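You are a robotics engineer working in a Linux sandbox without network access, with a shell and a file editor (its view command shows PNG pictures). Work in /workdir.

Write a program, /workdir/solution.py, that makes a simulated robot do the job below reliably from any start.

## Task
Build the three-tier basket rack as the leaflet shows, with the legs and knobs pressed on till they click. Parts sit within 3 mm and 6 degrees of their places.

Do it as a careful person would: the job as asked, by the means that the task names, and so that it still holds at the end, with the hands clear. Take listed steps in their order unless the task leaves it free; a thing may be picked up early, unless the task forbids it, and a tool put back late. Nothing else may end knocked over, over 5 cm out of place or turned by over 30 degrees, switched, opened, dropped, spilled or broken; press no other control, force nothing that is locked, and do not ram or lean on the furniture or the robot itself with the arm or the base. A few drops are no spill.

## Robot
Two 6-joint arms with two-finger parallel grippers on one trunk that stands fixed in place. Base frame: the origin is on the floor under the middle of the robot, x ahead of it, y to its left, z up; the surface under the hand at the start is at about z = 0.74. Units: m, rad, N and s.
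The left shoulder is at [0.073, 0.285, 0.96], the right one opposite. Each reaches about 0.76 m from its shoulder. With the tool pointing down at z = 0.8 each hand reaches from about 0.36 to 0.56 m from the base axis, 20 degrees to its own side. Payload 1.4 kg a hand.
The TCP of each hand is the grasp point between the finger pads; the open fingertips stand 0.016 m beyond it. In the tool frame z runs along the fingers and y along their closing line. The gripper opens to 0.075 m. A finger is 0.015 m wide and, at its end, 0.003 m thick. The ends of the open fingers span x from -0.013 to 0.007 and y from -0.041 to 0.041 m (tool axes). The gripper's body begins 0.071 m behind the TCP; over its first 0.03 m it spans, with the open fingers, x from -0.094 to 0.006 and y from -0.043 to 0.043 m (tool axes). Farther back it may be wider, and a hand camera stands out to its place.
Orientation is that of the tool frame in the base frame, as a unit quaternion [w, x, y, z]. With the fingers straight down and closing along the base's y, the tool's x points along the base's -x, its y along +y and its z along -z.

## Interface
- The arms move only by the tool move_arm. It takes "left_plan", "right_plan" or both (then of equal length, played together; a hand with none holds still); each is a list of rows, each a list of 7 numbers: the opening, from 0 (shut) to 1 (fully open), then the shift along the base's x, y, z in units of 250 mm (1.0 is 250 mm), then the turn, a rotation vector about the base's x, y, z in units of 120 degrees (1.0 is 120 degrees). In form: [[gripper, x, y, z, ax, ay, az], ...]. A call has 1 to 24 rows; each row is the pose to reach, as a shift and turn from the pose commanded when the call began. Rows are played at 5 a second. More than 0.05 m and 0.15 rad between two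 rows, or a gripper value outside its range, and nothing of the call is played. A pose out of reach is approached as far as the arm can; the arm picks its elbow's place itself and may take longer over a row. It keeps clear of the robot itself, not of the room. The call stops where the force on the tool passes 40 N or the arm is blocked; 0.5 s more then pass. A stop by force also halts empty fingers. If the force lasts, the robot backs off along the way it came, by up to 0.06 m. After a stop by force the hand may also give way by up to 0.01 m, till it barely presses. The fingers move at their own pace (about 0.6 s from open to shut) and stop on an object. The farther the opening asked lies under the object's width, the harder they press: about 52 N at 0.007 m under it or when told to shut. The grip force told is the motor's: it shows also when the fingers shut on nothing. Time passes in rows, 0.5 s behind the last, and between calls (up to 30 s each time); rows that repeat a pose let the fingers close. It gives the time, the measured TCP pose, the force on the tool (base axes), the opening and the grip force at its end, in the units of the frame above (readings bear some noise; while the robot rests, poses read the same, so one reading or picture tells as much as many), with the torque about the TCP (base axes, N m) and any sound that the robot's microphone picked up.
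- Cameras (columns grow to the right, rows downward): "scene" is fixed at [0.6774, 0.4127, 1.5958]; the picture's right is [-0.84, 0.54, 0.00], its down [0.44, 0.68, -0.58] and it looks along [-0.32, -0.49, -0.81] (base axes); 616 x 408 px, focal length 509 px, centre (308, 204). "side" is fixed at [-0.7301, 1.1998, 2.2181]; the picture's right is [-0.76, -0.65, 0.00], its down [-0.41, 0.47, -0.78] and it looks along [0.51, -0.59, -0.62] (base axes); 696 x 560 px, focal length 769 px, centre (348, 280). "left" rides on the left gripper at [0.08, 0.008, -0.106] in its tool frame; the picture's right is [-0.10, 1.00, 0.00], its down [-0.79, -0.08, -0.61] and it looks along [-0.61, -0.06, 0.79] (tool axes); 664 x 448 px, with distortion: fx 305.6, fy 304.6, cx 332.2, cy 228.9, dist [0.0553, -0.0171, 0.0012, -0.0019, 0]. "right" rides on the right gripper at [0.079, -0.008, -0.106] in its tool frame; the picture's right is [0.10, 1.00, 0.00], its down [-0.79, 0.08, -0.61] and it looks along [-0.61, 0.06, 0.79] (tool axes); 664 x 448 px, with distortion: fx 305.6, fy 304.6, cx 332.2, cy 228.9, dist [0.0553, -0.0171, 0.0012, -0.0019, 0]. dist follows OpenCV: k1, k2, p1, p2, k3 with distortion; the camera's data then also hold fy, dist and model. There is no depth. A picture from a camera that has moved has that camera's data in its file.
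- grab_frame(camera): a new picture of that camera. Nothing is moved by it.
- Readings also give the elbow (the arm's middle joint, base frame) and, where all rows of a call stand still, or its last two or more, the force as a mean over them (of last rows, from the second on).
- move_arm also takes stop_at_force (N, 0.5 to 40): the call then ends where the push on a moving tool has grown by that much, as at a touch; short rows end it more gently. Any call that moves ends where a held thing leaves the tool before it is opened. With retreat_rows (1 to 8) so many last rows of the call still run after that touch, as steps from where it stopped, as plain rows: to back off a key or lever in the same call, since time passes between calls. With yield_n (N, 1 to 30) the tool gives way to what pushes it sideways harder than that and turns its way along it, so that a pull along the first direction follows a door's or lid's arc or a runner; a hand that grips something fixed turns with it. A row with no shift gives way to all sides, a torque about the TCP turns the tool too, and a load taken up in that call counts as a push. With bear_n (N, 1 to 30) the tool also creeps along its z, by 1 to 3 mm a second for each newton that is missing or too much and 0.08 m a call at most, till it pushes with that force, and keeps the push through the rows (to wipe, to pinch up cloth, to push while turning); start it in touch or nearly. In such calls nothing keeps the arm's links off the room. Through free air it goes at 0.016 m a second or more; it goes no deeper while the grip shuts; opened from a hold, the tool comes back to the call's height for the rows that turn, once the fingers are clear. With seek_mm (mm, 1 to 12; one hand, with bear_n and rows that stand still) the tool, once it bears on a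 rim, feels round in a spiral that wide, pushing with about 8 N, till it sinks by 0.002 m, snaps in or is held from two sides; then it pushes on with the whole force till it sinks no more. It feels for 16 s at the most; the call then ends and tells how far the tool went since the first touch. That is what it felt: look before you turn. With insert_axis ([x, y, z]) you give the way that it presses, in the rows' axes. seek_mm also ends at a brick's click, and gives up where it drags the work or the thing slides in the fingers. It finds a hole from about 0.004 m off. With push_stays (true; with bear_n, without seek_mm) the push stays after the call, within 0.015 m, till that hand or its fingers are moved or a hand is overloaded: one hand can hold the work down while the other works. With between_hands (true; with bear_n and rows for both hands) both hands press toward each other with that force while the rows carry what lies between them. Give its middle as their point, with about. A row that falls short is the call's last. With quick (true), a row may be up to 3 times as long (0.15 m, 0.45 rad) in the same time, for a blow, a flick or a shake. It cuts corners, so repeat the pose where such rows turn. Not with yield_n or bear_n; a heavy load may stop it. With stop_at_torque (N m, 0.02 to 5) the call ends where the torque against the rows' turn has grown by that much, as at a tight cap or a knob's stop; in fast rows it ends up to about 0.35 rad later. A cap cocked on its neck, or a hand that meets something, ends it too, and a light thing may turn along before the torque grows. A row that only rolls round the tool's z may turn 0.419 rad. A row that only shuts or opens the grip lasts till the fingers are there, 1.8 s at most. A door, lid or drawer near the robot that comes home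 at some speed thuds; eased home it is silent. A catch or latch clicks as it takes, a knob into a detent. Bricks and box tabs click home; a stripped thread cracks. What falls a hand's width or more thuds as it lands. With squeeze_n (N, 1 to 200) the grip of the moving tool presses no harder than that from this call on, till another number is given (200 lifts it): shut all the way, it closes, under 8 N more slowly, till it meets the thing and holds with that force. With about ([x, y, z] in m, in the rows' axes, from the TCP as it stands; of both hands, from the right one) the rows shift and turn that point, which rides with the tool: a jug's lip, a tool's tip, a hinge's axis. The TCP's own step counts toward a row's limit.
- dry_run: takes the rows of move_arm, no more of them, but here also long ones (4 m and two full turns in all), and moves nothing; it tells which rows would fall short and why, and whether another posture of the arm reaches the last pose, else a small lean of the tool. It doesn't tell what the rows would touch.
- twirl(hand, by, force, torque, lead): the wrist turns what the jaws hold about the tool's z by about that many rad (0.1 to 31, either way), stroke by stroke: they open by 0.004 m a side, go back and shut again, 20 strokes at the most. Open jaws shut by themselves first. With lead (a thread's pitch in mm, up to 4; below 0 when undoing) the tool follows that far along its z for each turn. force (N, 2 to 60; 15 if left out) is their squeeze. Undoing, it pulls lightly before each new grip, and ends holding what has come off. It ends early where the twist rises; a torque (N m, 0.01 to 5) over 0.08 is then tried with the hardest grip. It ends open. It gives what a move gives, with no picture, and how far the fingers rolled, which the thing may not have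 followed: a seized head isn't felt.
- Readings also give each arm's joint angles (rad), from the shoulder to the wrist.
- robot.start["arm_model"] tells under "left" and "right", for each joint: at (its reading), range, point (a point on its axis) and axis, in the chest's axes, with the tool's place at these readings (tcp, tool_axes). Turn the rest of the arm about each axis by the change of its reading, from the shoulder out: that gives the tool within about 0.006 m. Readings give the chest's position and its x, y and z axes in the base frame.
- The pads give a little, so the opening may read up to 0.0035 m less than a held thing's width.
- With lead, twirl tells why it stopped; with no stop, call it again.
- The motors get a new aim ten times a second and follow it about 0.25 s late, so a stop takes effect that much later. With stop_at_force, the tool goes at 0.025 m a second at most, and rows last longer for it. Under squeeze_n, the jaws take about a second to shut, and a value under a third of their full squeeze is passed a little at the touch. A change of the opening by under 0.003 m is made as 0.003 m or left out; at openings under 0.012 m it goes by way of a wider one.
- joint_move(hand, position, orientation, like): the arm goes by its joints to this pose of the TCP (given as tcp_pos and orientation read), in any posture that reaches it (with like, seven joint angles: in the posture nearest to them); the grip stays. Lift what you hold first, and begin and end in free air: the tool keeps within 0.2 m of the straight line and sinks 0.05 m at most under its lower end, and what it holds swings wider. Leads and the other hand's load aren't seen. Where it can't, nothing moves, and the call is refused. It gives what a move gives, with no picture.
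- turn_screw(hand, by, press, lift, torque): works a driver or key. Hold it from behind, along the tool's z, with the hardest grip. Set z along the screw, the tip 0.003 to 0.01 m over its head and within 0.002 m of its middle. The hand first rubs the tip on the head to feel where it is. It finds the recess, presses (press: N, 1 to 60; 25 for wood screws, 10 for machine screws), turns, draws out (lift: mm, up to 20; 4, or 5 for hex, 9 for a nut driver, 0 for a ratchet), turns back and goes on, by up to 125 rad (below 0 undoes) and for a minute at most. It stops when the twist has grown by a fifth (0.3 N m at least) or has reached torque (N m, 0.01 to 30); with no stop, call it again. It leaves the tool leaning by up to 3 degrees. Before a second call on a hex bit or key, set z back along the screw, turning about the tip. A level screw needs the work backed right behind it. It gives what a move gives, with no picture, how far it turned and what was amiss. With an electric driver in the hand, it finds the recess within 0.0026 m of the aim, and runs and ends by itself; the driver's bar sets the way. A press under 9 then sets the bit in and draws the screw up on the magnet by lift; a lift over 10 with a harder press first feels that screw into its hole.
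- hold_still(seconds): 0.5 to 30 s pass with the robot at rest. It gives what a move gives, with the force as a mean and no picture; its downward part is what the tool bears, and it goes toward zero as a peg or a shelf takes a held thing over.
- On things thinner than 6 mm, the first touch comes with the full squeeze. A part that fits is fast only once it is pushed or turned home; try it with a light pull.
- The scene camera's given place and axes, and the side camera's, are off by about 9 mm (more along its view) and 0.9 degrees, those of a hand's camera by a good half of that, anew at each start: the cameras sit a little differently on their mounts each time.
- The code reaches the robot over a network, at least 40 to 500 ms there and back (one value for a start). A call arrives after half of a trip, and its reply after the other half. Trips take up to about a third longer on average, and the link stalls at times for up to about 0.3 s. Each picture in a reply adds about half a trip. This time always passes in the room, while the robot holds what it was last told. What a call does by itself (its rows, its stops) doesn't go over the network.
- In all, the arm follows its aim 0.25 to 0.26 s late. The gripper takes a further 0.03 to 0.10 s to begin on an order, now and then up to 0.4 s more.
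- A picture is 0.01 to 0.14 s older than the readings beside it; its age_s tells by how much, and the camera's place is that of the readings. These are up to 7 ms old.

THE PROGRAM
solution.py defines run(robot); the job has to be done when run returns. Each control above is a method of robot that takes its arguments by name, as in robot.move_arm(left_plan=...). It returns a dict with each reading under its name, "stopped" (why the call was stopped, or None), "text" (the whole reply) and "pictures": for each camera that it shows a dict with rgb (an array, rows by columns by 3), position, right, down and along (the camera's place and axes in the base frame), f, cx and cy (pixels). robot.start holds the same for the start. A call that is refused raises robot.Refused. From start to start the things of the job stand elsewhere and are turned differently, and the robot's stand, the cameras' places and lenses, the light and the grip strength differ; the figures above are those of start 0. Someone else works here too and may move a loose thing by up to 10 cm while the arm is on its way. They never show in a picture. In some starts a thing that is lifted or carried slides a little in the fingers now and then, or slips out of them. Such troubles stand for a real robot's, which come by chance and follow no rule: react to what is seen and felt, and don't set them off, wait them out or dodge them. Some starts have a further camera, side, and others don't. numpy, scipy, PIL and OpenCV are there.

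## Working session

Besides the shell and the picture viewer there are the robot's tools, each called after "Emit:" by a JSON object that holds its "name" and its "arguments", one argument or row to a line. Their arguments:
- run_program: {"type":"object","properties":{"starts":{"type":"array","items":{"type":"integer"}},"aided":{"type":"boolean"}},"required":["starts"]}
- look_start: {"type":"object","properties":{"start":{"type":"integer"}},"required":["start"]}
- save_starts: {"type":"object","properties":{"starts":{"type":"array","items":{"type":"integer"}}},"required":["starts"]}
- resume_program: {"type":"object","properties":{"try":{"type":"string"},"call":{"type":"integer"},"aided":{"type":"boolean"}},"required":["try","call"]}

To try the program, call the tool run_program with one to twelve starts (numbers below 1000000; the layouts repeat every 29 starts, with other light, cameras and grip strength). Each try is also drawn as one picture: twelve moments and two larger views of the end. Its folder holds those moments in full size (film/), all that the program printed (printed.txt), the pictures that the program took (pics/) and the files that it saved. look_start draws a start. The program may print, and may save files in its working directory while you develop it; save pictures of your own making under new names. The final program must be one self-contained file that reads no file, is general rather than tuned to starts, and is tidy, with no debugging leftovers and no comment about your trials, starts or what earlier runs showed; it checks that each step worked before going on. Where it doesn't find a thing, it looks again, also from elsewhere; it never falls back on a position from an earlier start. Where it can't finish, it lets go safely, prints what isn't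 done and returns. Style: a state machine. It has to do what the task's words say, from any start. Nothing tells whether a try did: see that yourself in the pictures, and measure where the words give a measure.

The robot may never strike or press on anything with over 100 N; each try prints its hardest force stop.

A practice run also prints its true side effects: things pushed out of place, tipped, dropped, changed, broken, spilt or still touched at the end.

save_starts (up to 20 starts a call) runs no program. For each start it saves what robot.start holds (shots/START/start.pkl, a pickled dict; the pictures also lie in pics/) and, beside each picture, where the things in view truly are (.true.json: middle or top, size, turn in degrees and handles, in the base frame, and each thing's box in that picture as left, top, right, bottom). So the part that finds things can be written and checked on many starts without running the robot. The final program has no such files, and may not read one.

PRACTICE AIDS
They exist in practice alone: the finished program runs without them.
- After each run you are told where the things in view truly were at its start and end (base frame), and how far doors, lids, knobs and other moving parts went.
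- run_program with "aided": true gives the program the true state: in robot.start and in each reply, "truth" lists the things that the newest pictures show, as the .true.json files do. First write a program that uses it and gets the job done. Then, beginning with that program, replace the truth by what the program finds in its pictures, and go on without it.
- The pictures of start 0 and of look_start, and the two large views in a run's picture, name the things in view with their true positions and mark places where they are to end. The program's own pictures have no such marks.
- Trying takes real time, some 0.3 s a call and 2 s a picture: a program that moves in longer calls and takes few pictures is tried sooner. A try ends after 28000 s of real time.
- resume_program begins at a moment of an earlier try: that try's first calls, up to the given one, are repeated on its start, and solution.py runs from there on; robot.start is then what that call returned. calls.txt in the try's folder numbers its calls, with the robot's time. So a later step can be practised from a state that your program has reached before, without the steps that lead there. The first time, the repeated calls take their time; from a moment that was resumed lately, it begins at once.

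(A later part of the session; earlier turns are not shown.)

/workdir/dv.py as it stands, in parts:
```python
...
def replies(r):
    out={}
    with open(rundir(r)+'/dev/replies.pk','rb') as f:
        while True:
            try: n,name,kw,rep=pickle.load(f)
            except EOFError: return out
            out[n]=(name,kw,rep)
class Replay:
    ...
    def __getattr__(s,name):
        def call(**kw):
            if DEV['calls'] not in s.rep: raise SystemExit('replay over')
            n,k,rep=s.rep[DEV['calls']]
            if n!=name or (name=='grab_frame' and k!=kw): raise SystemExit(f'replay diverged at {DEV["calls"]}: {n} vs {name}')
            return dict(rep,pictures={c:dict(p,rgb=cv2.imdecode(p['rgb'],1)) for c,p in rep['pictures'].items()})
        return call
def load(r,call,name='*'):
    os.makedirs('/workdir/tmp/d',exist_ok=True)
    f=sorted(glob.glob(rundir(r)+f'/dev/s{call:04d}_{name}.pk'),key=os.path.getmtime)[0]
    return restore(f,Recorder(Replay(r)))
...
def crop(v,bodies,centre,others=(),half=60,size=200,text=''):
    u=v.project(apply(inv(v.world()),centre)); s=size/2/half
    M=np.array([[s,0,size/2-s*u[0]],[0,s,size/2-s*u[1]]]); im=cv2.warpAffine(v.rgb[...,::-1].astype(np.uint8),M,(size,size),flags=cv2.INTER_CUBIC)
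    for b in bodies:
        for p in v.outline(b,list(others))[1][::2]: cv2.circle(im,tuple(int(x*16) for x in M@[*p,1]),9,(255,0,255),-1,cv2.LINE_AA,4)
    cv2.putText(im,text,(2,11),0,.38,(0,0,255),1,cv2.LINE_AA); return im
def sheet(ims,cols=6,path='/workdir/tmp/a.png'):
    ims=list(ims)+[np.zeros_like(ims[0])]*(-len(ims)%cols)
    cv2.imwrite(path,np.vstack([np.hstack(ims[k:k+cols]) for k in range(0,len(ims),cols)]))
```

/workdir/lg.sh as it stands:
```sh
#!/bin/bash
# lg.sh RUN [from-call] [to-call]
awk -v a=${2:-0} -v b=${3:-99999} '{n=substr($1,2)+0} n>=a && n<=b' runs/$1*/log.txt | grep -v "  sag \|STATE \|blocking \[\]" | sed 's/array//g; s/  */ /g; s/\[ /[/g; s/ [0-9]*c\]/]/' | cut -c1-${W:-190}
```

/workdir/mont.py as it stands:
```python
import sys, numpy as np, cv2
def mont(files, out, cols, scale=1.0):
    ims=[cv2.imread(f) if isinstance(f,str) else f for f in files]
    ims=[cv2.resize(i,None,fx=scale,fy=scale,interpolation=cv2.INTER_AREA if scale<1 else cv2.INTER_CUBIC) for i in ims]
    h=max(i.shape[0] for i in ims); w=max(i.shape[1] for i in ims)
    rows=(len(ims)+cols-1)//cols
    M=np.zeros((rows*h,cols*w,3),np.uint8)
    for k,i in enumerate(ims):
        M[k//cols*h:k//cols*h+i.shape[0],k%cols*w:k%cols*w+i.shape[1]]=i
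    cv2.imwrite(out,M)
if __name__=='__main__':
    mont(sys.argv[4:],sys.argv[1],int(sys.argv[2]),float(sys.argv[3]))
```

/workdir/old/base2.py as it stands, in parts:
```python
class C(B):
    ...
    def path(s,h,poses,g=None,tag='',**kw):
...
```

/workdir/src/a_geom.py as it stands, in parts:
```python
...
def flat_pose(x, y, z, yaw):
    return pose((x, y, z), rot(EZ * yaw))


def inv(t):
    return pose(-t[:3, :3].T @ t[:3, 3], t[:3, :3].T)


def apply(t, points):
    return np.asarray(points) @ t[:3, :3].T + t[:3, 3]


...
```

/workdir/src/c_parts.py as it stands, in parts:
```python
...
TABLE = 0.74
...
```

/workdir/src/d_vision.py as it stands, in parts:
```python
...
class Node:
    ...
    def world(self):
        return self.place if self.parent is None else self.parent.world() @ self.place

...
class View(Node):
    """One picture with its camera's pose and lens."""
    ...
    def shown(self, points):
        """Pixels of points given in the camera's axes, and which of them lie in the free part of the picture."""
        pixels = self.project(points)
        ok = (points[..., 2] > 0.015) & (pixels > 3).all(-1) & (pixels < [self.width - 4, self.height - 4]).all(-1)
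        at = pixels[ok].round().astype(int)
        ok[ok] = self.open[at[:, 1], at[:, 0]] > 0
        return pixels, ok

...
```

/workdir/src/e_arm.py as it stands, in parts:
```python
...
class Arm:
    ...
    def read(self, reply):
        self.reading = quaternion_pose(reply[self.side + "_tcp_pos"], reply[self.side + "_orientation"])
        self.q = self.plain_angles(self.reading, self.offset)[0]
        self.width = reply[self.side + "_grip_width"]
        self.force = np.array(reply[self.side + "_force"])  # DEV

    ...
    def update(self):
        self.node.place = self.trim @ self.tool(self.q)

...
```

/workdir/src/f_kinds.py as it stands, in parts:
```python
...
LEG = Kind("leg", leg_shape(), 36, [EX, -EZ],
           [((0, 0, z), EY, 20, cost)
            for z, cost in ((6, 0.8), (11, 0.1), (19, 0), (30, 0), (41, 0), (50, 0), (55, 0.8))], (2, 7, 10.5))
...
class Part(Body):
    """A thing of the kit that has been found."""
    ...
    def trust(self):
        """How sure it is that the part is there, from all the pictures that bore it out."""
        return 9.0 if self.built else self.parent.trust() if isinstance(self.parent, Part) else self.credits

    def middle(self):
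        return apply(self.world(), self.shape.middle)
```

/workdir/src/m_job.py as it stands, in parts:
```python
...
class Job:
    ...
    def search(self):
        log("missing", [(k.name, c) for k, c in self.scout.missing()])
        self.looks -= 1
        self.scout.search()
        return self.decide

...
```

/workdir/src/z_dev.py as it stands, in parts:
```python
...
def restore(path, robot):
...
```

```bash
cd /workdir && cat > tmp/q.py <<'EOF'
exec(open('dv.py').read())
r='034_start173'
R=replies(r)
job,st=load(r,58,'take')
print([(tuple((p.middle()[:2]*1e3).astype(int).tolist()),round(p.trust(),2)) for p in job.world.parts if p.kind is LEG])
leg=Part(LEG,'white',flat_pose(.481,-.011,TABLE,0)@LEG.rests[0])
ims=[]
for c,(n,kw,rep) in R.items():
    if n=='grab_frame' and c<165 and kw['camera'] in('left','right'):
        arm=job.rig.arms[kw['camera']=='right']
        k=c-1
        while R[k][0]=='grab_frame': k-=1
        arm.read(R[k][2]); arm.trim=np.eye(4); arm.update()
        p=rep['pictures'][kw['camera']]; p=dict(p,rgb=cv2.imdecode(p['rgb'],1))
        v=View(p,arm.mount,arm.node)
        u,ok=v.shown(apply(inv(v.world()),leg.middle()[None]))
        if ok[0] and u[0,1]<300: ims.append(crop(v,[],leg.middle(),text=str(c)))
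sheet(ims,8)
EOF
python3 tmp/q.py
```

```text
[((422, 122), np.float64(0.44)), ((318, 209), np.float64(0.25)), ((478, -5), np.float64(0.22)), ((342, 30), np.float64(0.11)), ((364, -203), np.float64(0.33)), ((601, 250), np.float64(0.48)), ((441, 184), np.float64(0.47)), ((425, 263), np.float64(0.42))]
```

View /workdir/tmp/a.png

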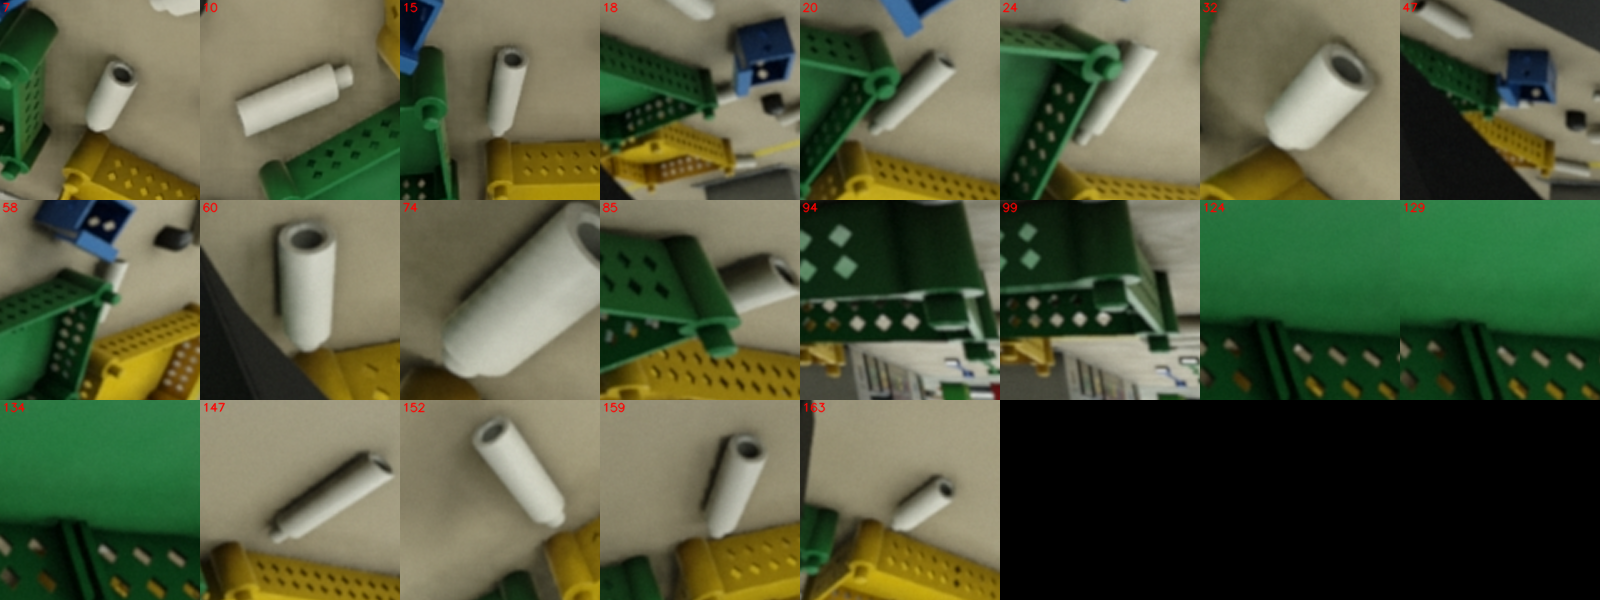

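```bash
cd /workdir && cat > tmp/q.py <<'EOF'
exec(open('dv.py').read())
r='034_start173'
for f in sorted(glob.glob(f'runs/{r}/dev/s0[01]*_*.pk'),key=lambda f:(os.path.basename(f)[:5],os.path.getmtime(f))):
    c=int(os.path.basename(f)[1:5])
    if c>170: break
    if c<1 or not re.search('decide|put',f): continue
    job,st=restore(f,None)
    print(os.path.basename(f),[(tuple((p.middle()[:2]*1e3).astype(int).tolist()),round(float(p.trust()),2)) for p in job.world.parts if p.kind is LEG and abs(p.middle()[1])<0.06 or p.kind is LEG and p.trust()<0.2])
EOF
python3 tmp/q.py; grep -n "missing\|weeded" runs/034_start173/log.txt | head -30
```

```text
s0024_decide.pk [((320, 208), 0.11), ((478, -5), 0.13), ((345, 26), 0.07), ((364, -203), 0.16), ((600, 252), 0.19), ((438, 190), 0.04)]
s0027_decide.pk [((320, 208), 0.11), ((478, -5), 0.13), ((345, 26), 0.07), ((364, -203), 0.16), ((427, 263), 0.19)]
s0030_decide.pk [((320, 208), 0.11), ((478, -5), 0.13), ((345, 26), 0.07), ((364, -203), 0.16), ((427, 263), 0.19)]
s0032_decide.pk [((318, 211), 0.15), ((478, -5), 0.22), ((345, 26), 0.07), ((364, -203), 0.16)]
s0035_decide.pk [((318, 211), 0.15), ((478, -5), 0.22), ((345, 26), 0.07), ((364, -203), 0.16)]
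s0038_decide.pk [((317, 208), 0.15), ((478, -5), 0.22), ((341, 29), 0.07), ((359, -196), 0.17)]
s0041_decide.pk [((317, 208), 0.15), ((478, -5), 0.22), ((341, 29), 0.07), ((359, -196), 0.17)]
s0044_decide.pk [((478, -5), 0.22), ((342, 30), 0.07), ((359, -196), 0.17)]
s0047_decide.pk [((478, -5), 0.22), ((342, 30), 0.07), ((359, -196), 0.17)]
s0049_decide.pk [((478, -5), 0.22), ((342, 30), 0.07), ((364, -203), 0.19), ((290, 306), 0.0)]
s0052_decide.pk [((478, -5), 0.22), ((342, 30), 0.07), ((364, -203), 0.19), ((290, 306), 0.0)]
s0055_decide.pk [((478, -5), 0.22), ((342, 30), 0.07), ((364, -203), 0.19)]
s0058_decide.pk [((478, -5), 0.22), ((342, 30), 0.11)]
s0063_put.pk [((476, -8), 0.22), ((343, 25), 0.11)]
s0071_decide.pk [((476, -8), 0.22), ((343, 25), 0.11)]
s0077_put.pk [((475, -5), 0.36), ((343, 25), 0.11)]
s0085_decide.pk [((343, 25), 0.11)]
s0091_put.pk [((343, 25), 0.11)]
s0099_decide.pk [((343, 25), 0.11)]
s0106_put.pk [((343, 26), 0.41)]
s0113_decide.pk []
s0122_put.pk []
s0127_decide.pk []
s0127_put.pk []
s0132_decide.pk []
s0132_put.pk []
s0137_decide.pk []
s0137_put.pk []
s0144_decide.pk []
s0147_decide.pk [((482, 7), 0.1)]
s0149_decide.pk [((482, 7), 0.1)]
s0152_decide.pk [((481, 6), 0.1)]
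s0156_decide.pk [((481, 6), 0.1)]
s0159_decide.pk [((481, 6), 0.2)]
s0161_decide.pk [((481, 6), 0.21)]
s0163_decide.pk [((481, 6), 0.33)]
s0165_decide.pk [((481, 6), 0.33)]
4:[24 52s 22c] missing [('leg', 'white')]
7:[27 77s 23c] missing [('leg', 'white')]
10:[30 85s 23c] missing [('leg', 'white')]
13:[32 90s 26c] missing [('leg', 'white')]
16:[35 101s 26c] missing [('leg', 'white')]
19:[38 108s 28c] missing [('leg', 'white')]
22:[41 117s 29c] missing [('leg', 'white')]
25:[44 124s 31c] missing [('leg', 'white')]
28:[47 132s 34c] missing [('leg', 'white')]
31:[49 141s 36c] missing [('leg', 'white')]
34:[52 150s 36c] missing [('leg', 'white')]
37:[55 157s 38c] missing [('leg', 'white')]
131:[144 356s 68c] missing [('leg', 'white')]
134:[147 362s 69c] missing [('leg', 'white')]
137:[149 369s 70c] missing [('leg', 'white')]
140:[152 377s 71c] missing [('leg', 'white')]
143:[156 388s 74c] missing [('leg', 'white')]
146:[159 398s 76c] missing [('leg', 'white')]
149:[161 405s 77c] missing [('leg', 'white')]
152:[163 411s 80c] missing [('leg', 'white')]
```

```bash
cd /workdir && grep -n "PRINT" runs/034_start177/log.txt runs/034_start178/log.txt runs/034_start175/log.txt runs/034_start169/log.txt runs/034_start179/log.txt | cut -c1-150; c=$(grep "doesn't click" runs/034_start177/log.txt | head -1 | tr -d '[' | cut -d' ' -f1); W=170 ./lg.sh 034_start177 $((c-16)) $((c+14))
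```

```text
runs/034_start177/log.txt:171:[168 471s 69c] PRINT there is no room to grip the basket that way
runs/034_start177/log.txt:292:[280 765s 87c] PRINT the right hand can't make out the leg
runs/034_start177/log.txt:517:[479 1290s 117c] PRINT the knob doesn't click
runs/034_start177/log.txt:626:[562 1499s 131c] PRINT The rack is built.
runs/034_start178/log.txt:84:[102 233s 49c] PRINT the knob can't be made out where it was
runs/034_start178/log.txt:634:[552 1169s 133c] PRINT the red basket isn't where it was
runs/034_start178/log.txt:734:[615 1285s 145c] PRINT The rack is built.
runs/034_start175/log.txt:60:[82 224s 48c] PRINT there is no room to grip the leg that way
runs/034_start175/log.txt:67:[85 235s 50c] PRINT there is no room to grip the leg that way
runs/034_start175/log.txt:74:[90 250s 52c] PRINT there is no room to grip the leg that way
runs/034_start175/log.txt:445:[399 1013s 110c] PRINT the basket can't be made out where it was
runs/034_start175/log.txt:669:[580 1440s 137c] PRINT The rack is built.
runs/034_start169/log.txt:290:[310 686s 93c] PRINT the leg can't be made out where it was
runs/034_start169/log.txt:437:[437 940s 118c] PRINT the leg can't be made out where it was
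runs/034_start169/log.txt:776:[714 1502s 160c] PRINT The rack is built.
runs/034_start179/log.txt:94:[118 291s 56c] PRINT the leg can't be made out where it was
runs/034_start179/log.txt:662:[594 1354s 125c] PRINT The rack is built.
[464 1253s] held knob shown 0.56 score 0.97 edges 0.96 [-0.65 -0.22 0.88 0.17 -0.79 -0. ]
[464 1253s] rack shown 0.66 score 0.89 edges 0.83 [([0.83, -0.07, 0. , 0. , 0. , 0.15]), ([-0.21, 0.02, -1.27, 0.05, 0.06, -0.02]), ([-0. , 0.02, 0.14, -0.01, 0.05, 0. ])
[466 1257s] held knob shown 0.55 score 0.98 edges 0.97 [0.29 -0.07 -0.22 0.16 -1.1 -0.05]
[466 1257s] rack shown 0.60 score 0.91 edges 0.86 [([-0.19, -0.36, 0. , 0. , 0. , -0.04]), ([0.05, 0.09, -0.06, -0.05, -0.02, 0.01]), ([0.01, -0. , 0.01, -0.03, 0.06, -0.
[466 1257s] aligned [0.81 -0.54 -1.31 -1.28 -1.06 0. ]
[468 1261s] held knob shown 0.55 score 0.92 edges 0.86 [-0.07 0.01 0.77 0.01 -1.68 -0.01]
[468 1261s] rack shown 0.59 score 0.91 edges 0.85 [([-0.48, -0.84, -0. , -0. , -0. , -0.07]), ([0.12, 0.21, 0.37, 0.05, -0.03, 0.02]), ([0.03, -0.01, -0.04, 0.01, -0.07, 
[468 1261s] aligned [1.73 0.53 -1.56 -1.36 -1.58 0. ]
[470 1266s] held knob shown 0.54 score 0.97 edges 0.95 [0.31 0.04 -0.47 0. -0.53 -0.01]
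[470 1266s] rack shown 0.59 score 0.91 edges 0.86 [([0.2 , -0.63, -0. , 0. , 0. , 0.01]), ([-0.05, 0.16, 0.18, 0.01, -0. , 0. ]), ([0.02, 0.01, -0.02, 0. , -0.01, 0. ])]
[470 1266s] aligned [-0.5 0.67 0.75 -0.55 -0.55 0. ]
[471 1269s] down 0.0 [1.38 -1.61 2.96 -0.32 -0.39 0. ] [5.6 -3.5 2. ]
[472 1272s] nudged [1.35 -0.87 1.29 -0.33 -0.26 0. ] [2. -2.2 1.5]
[473 1272s] rack shown 0.53 score 0.91 edges 0.86 [([-0.09, 0.63, -0. , -0. , -0. , 0.02]), ([0.02, -0.16, 0.14, -0. , 0. , -0. ]), ([-0.02, -0.01, -0.02, 0.01, -0.01, 0.
[473 1272s] seen [1.7 -1.89 1.19 -0.33 -0.23 0. ]
[474 1276s] pressed 19 0 [1.61 -2.46 0.58 -0.32 -0.24 0. ]
[475 1279s] pressed 23 0 [1.89 -1.67 -0. -0.32 -0.21 0. ]
[476 1283s] pressed 27 0 [1.46 -2.86 0.56 -0.36 -0.34 0. ]
[477 1286s] pressed 31 0 [1.69 -2.51 0.47 -0.43 -0.19 0. ]
[479 1290s] rack shown 0.63 score 0.88 edges 0.84 [([0.56, -0.6 , -0. , 0. , -0. , 0.06]), ([-0.14, 0.15, 0.18, -0.03, 0.06, -0.01]), ([0.01, 0.02, -0.02, 0.05, 0.04, 0. 
[479 1290s] PRINT the knob doesn't click
[479 1290s] aside knob 3.8543815326444433
[479 1290s] PLAN black knob l c0.0 at[413. 15. 1037.] tilt21 -> spot l c0.3 at[313. 53. 762.] tilt21 grasp [-7. 0. 22.] [0.36 0.01 -0.93]
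[481 1298s] held knob shown 0.53 score 1.00 edges 1.00 [0.75 0.18 -1.95 -0.15 1.55 -0.01]
[483 1303s] laid [0.11 -0.1 -0.28 0.2 0. 0. ]
[486 1306s] focus knob shown 1.00 score 1.00 edges 1.00 [-1.16 -0.05 -0. 0. -0. -0.01] [0. 0. 1.36 -0.02 0.01 0. ]
[486 1306s] PLAN black knob r c0.7 at[313. 43. 760.] tilt27 -> SEAT r c0.9 at[411. 9. 1005.] tilt27 grasp [-7. 0. 20.] [0.45 0. -0.89]
[490 1319s] focus knob shown 1.00 score 1.00 edges 1.00 [2.88 -1.14 -0. 0. -0. 0.02] [-0. 0. 0.76 0.01 0.05 0. ]
[490 1319s] restance [2.88 -1.14 0. 0. 0. 0. ]
[491 1323s] at grasp [-1.35 -1.77 0.39 -0.1 -0.26 -0. ]
[492 1325s] closed 20.9 21.6
```

```bash
cd /workdir && c=$(grep "isn't where" runs/034_start178/log.txt | head -1 | tr -d '[' | cut -d' ' -f1); W=190 ./lg.sh 034_start178 $((c-16)) $((c+14))
```

```text
[537 1139s] focus cup shown 0.96 score 0.96 edges 0.93 [-0.44 2.36 0. 0. -0. 0.31] [0. -0. -0.93 -0.13 0.05 0. ]
[537 1139s] restance [-0.51 2.3 0. -0. -0. 0.31]
[538 1142s] at grasp [-0.18 -0.39 1.52 -0.07 -0.25 0.06]
[539 1144s] closed 2.1 3.0
[543 1153s] held cup shown 0.68 score 0.77 edges 0.82 [1.05 0.13 0.15 -0.02 -0.06 0.15]
[543 1153s] rack shown 0.18 score 0.71 edges 0.57 [([4.8 , 2.12, 0. , -0. , -0. , -2.75]), ([-1.2 , -0.53, -3.66, 0.29, 0.29, -0.06]), ([-0.06, 0.13, 0.41, 0.21, 0.05, -0.06])]
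[545 1156s] held cup shown 0.68 score 0.82 edges 0.86 [-0.03 -0.03 0.04 0.08 0.01 0.03]
[545 1156s] rack shown 0.15 score 0.81 edges 0.84 [([-4.85, 3.35, -0. , -0. , -0. , -0.96]), ([-0.04, -0.01, 0.52, 0.01, 0.02, -0.02]), ([-0. , 0. , -0.06, 0.02, -0.06, 0.01])]
[545 1156s] aligned [1.25 -3.52 -1.51 0.39 0.15 0.81]
[547 1160s] held cup shown 0.67 score 0.84 edges 0.90 [0.06 0.05 -0.08 0.03 0.11 -0.11]
[547 1160s] rack shown 0.17 score 0.86 edges 0.90 [([-1.18, -2.23, -0. , 0. , -0. , -0.5 ]), ([-0.06, -0.03, 0.46, -0.13, 0.02, -0.03]), ([-0. , 0.01, -0.05, 0.01, 0.09, 0.02])]
[547 1160s] aligned [-0.77 -1.05 2.74 0.16 -0.76 0.74]
[549 1163s] held cup shown 0.51 score 0.89 edges 0.91 [0.08 -0.11 -0.18 -0.14 0.05 0.14]
[549 1163s] rack shown 0.15 score 0.89 edges 0.86 [([0.73, -0.36, 0. , 0. , 0. , 0.1 ]), ([-0.18, 0.09, -1.9 , 0.08, -0.15, -0.02]), ([0.01, 0.02, 0.21, -0.16, 0.09, 0. ])]
[549 1163s] aligned [-6.32 -5.49 -15.83 -1.62 1.3 0.02]
[551 1166s] held cup shown 0.59 score 0.77 edges 0.80 [-0. 0.03 0.04 -0.01 -0.02 0.03]
[551 1166s] rack shown 0.19 score 0.31 edges 0.31 [([0., 0., 0., 0., 0., 0.]), ([0., 0., 0., 0., 0., 0.]), ([0., 0., 0., 0., 0., 0.])]
[552 1169s] PRINT the red basket isn't where it was
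[555 1175s] refound 0 0.7572142888761012 [-10.62 -9.62 0. -0.24 0.22 -0.07]
[555 1175s] PLAN blue cup r c0.0 at[288. -345. 1066.] tilt8 -> SEAT r c1.4 at[447. 56. 974.] tilt36 grasp [2. -17. 29.] [-0.59 0. -0.81]
[558 1182s] held cup shown 0.68 score 0.81 edges 0.85 [-0.16 0.05 0.22 0.24 0.21 -0.05]
[558 1182s] rack shown 0.17 score 0.77 edges 0.72 [([5.2 , 6.95, 0. , -0. , 0. , -0.47]), ([-0.02, -0.03, -0.13, 0. , -0.11, -0.03]), ([-0. , 0. , 0.01, -0.12, -0. , 0.02])]
[560 1186s] held cup shown 0.68 score 0.83 edges 0.88 [0.07 0.02 -0.1 0.06 0.01 -0.05]
[560 1186s] rack shown 0.18 score 0.68 edges 0.65 [([11.58, -9.7 , -0. , 0. , -0. , -3.54]), ([-0.04, 0.02, 0.26, -0.03, 0.01, 0.01]), ([0. , 0. , -0.03, 0.01, 0.01, -0.01])]
[560 1186s] aligned [-16.71 8.36 8.31 0.35 -0.82 2.42]
[562 1190s] held cup shown 0.53 score 0.90 edges 0.94 [0.14 -0.07 -0.31 -0.02 0.03 -0.05]
[562 1190s] rack shown 0.15 score 0.82 edges 0.79 [([-12.83, 1.54, -0. , -0. , 0. , 0.34]), ([-0.02, -0. , 0.26, 0.08, -0.1 , -0.01]), ([-0. , 0. , -0.03, -0.1 , -0.11, 0.01])]
[562 1190s] aligned [6.76 -6.4 -6.35 -0.15 0.72 -0.3 ]
[564 1193s] held cup shown 0.60 score 0.89 edges 0.89 [-0.04 0.02 0.08 -0.12 0.03 0.05]
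[564 1193s] rack shown 0.12 score 0.85 edges 0.88 [([-1.17, 0.97, -0. , -0. , 0. , -0.15]), ([0.29, -0.24, 0.26, -0.05, -0.11, 0.03]), ([-0.02, -0.04, -0.03, -0.11, 0.01, -0. ])]
[564 1193s] aligned [-0.4 -5.76 -12.19 -1.29 1.38 0.13]
[566 1196s] held cup shown 0.67 score 0.83 edges 0.89 [-0.13 -0. 0.17 -0.01 -0.15 0.1 ]
[566 1196s] rack shown 0.16 score 0.80 edges 0.77 [([-1.31, -1.66, 0. , -0. , 0. , -0.26]), ([0.15, 0.01, -0.9 , 0.12, -0.07, 0.05]), ([0. , -0.02, 0.1 , -0.05, -0.04, -0.04])]
```

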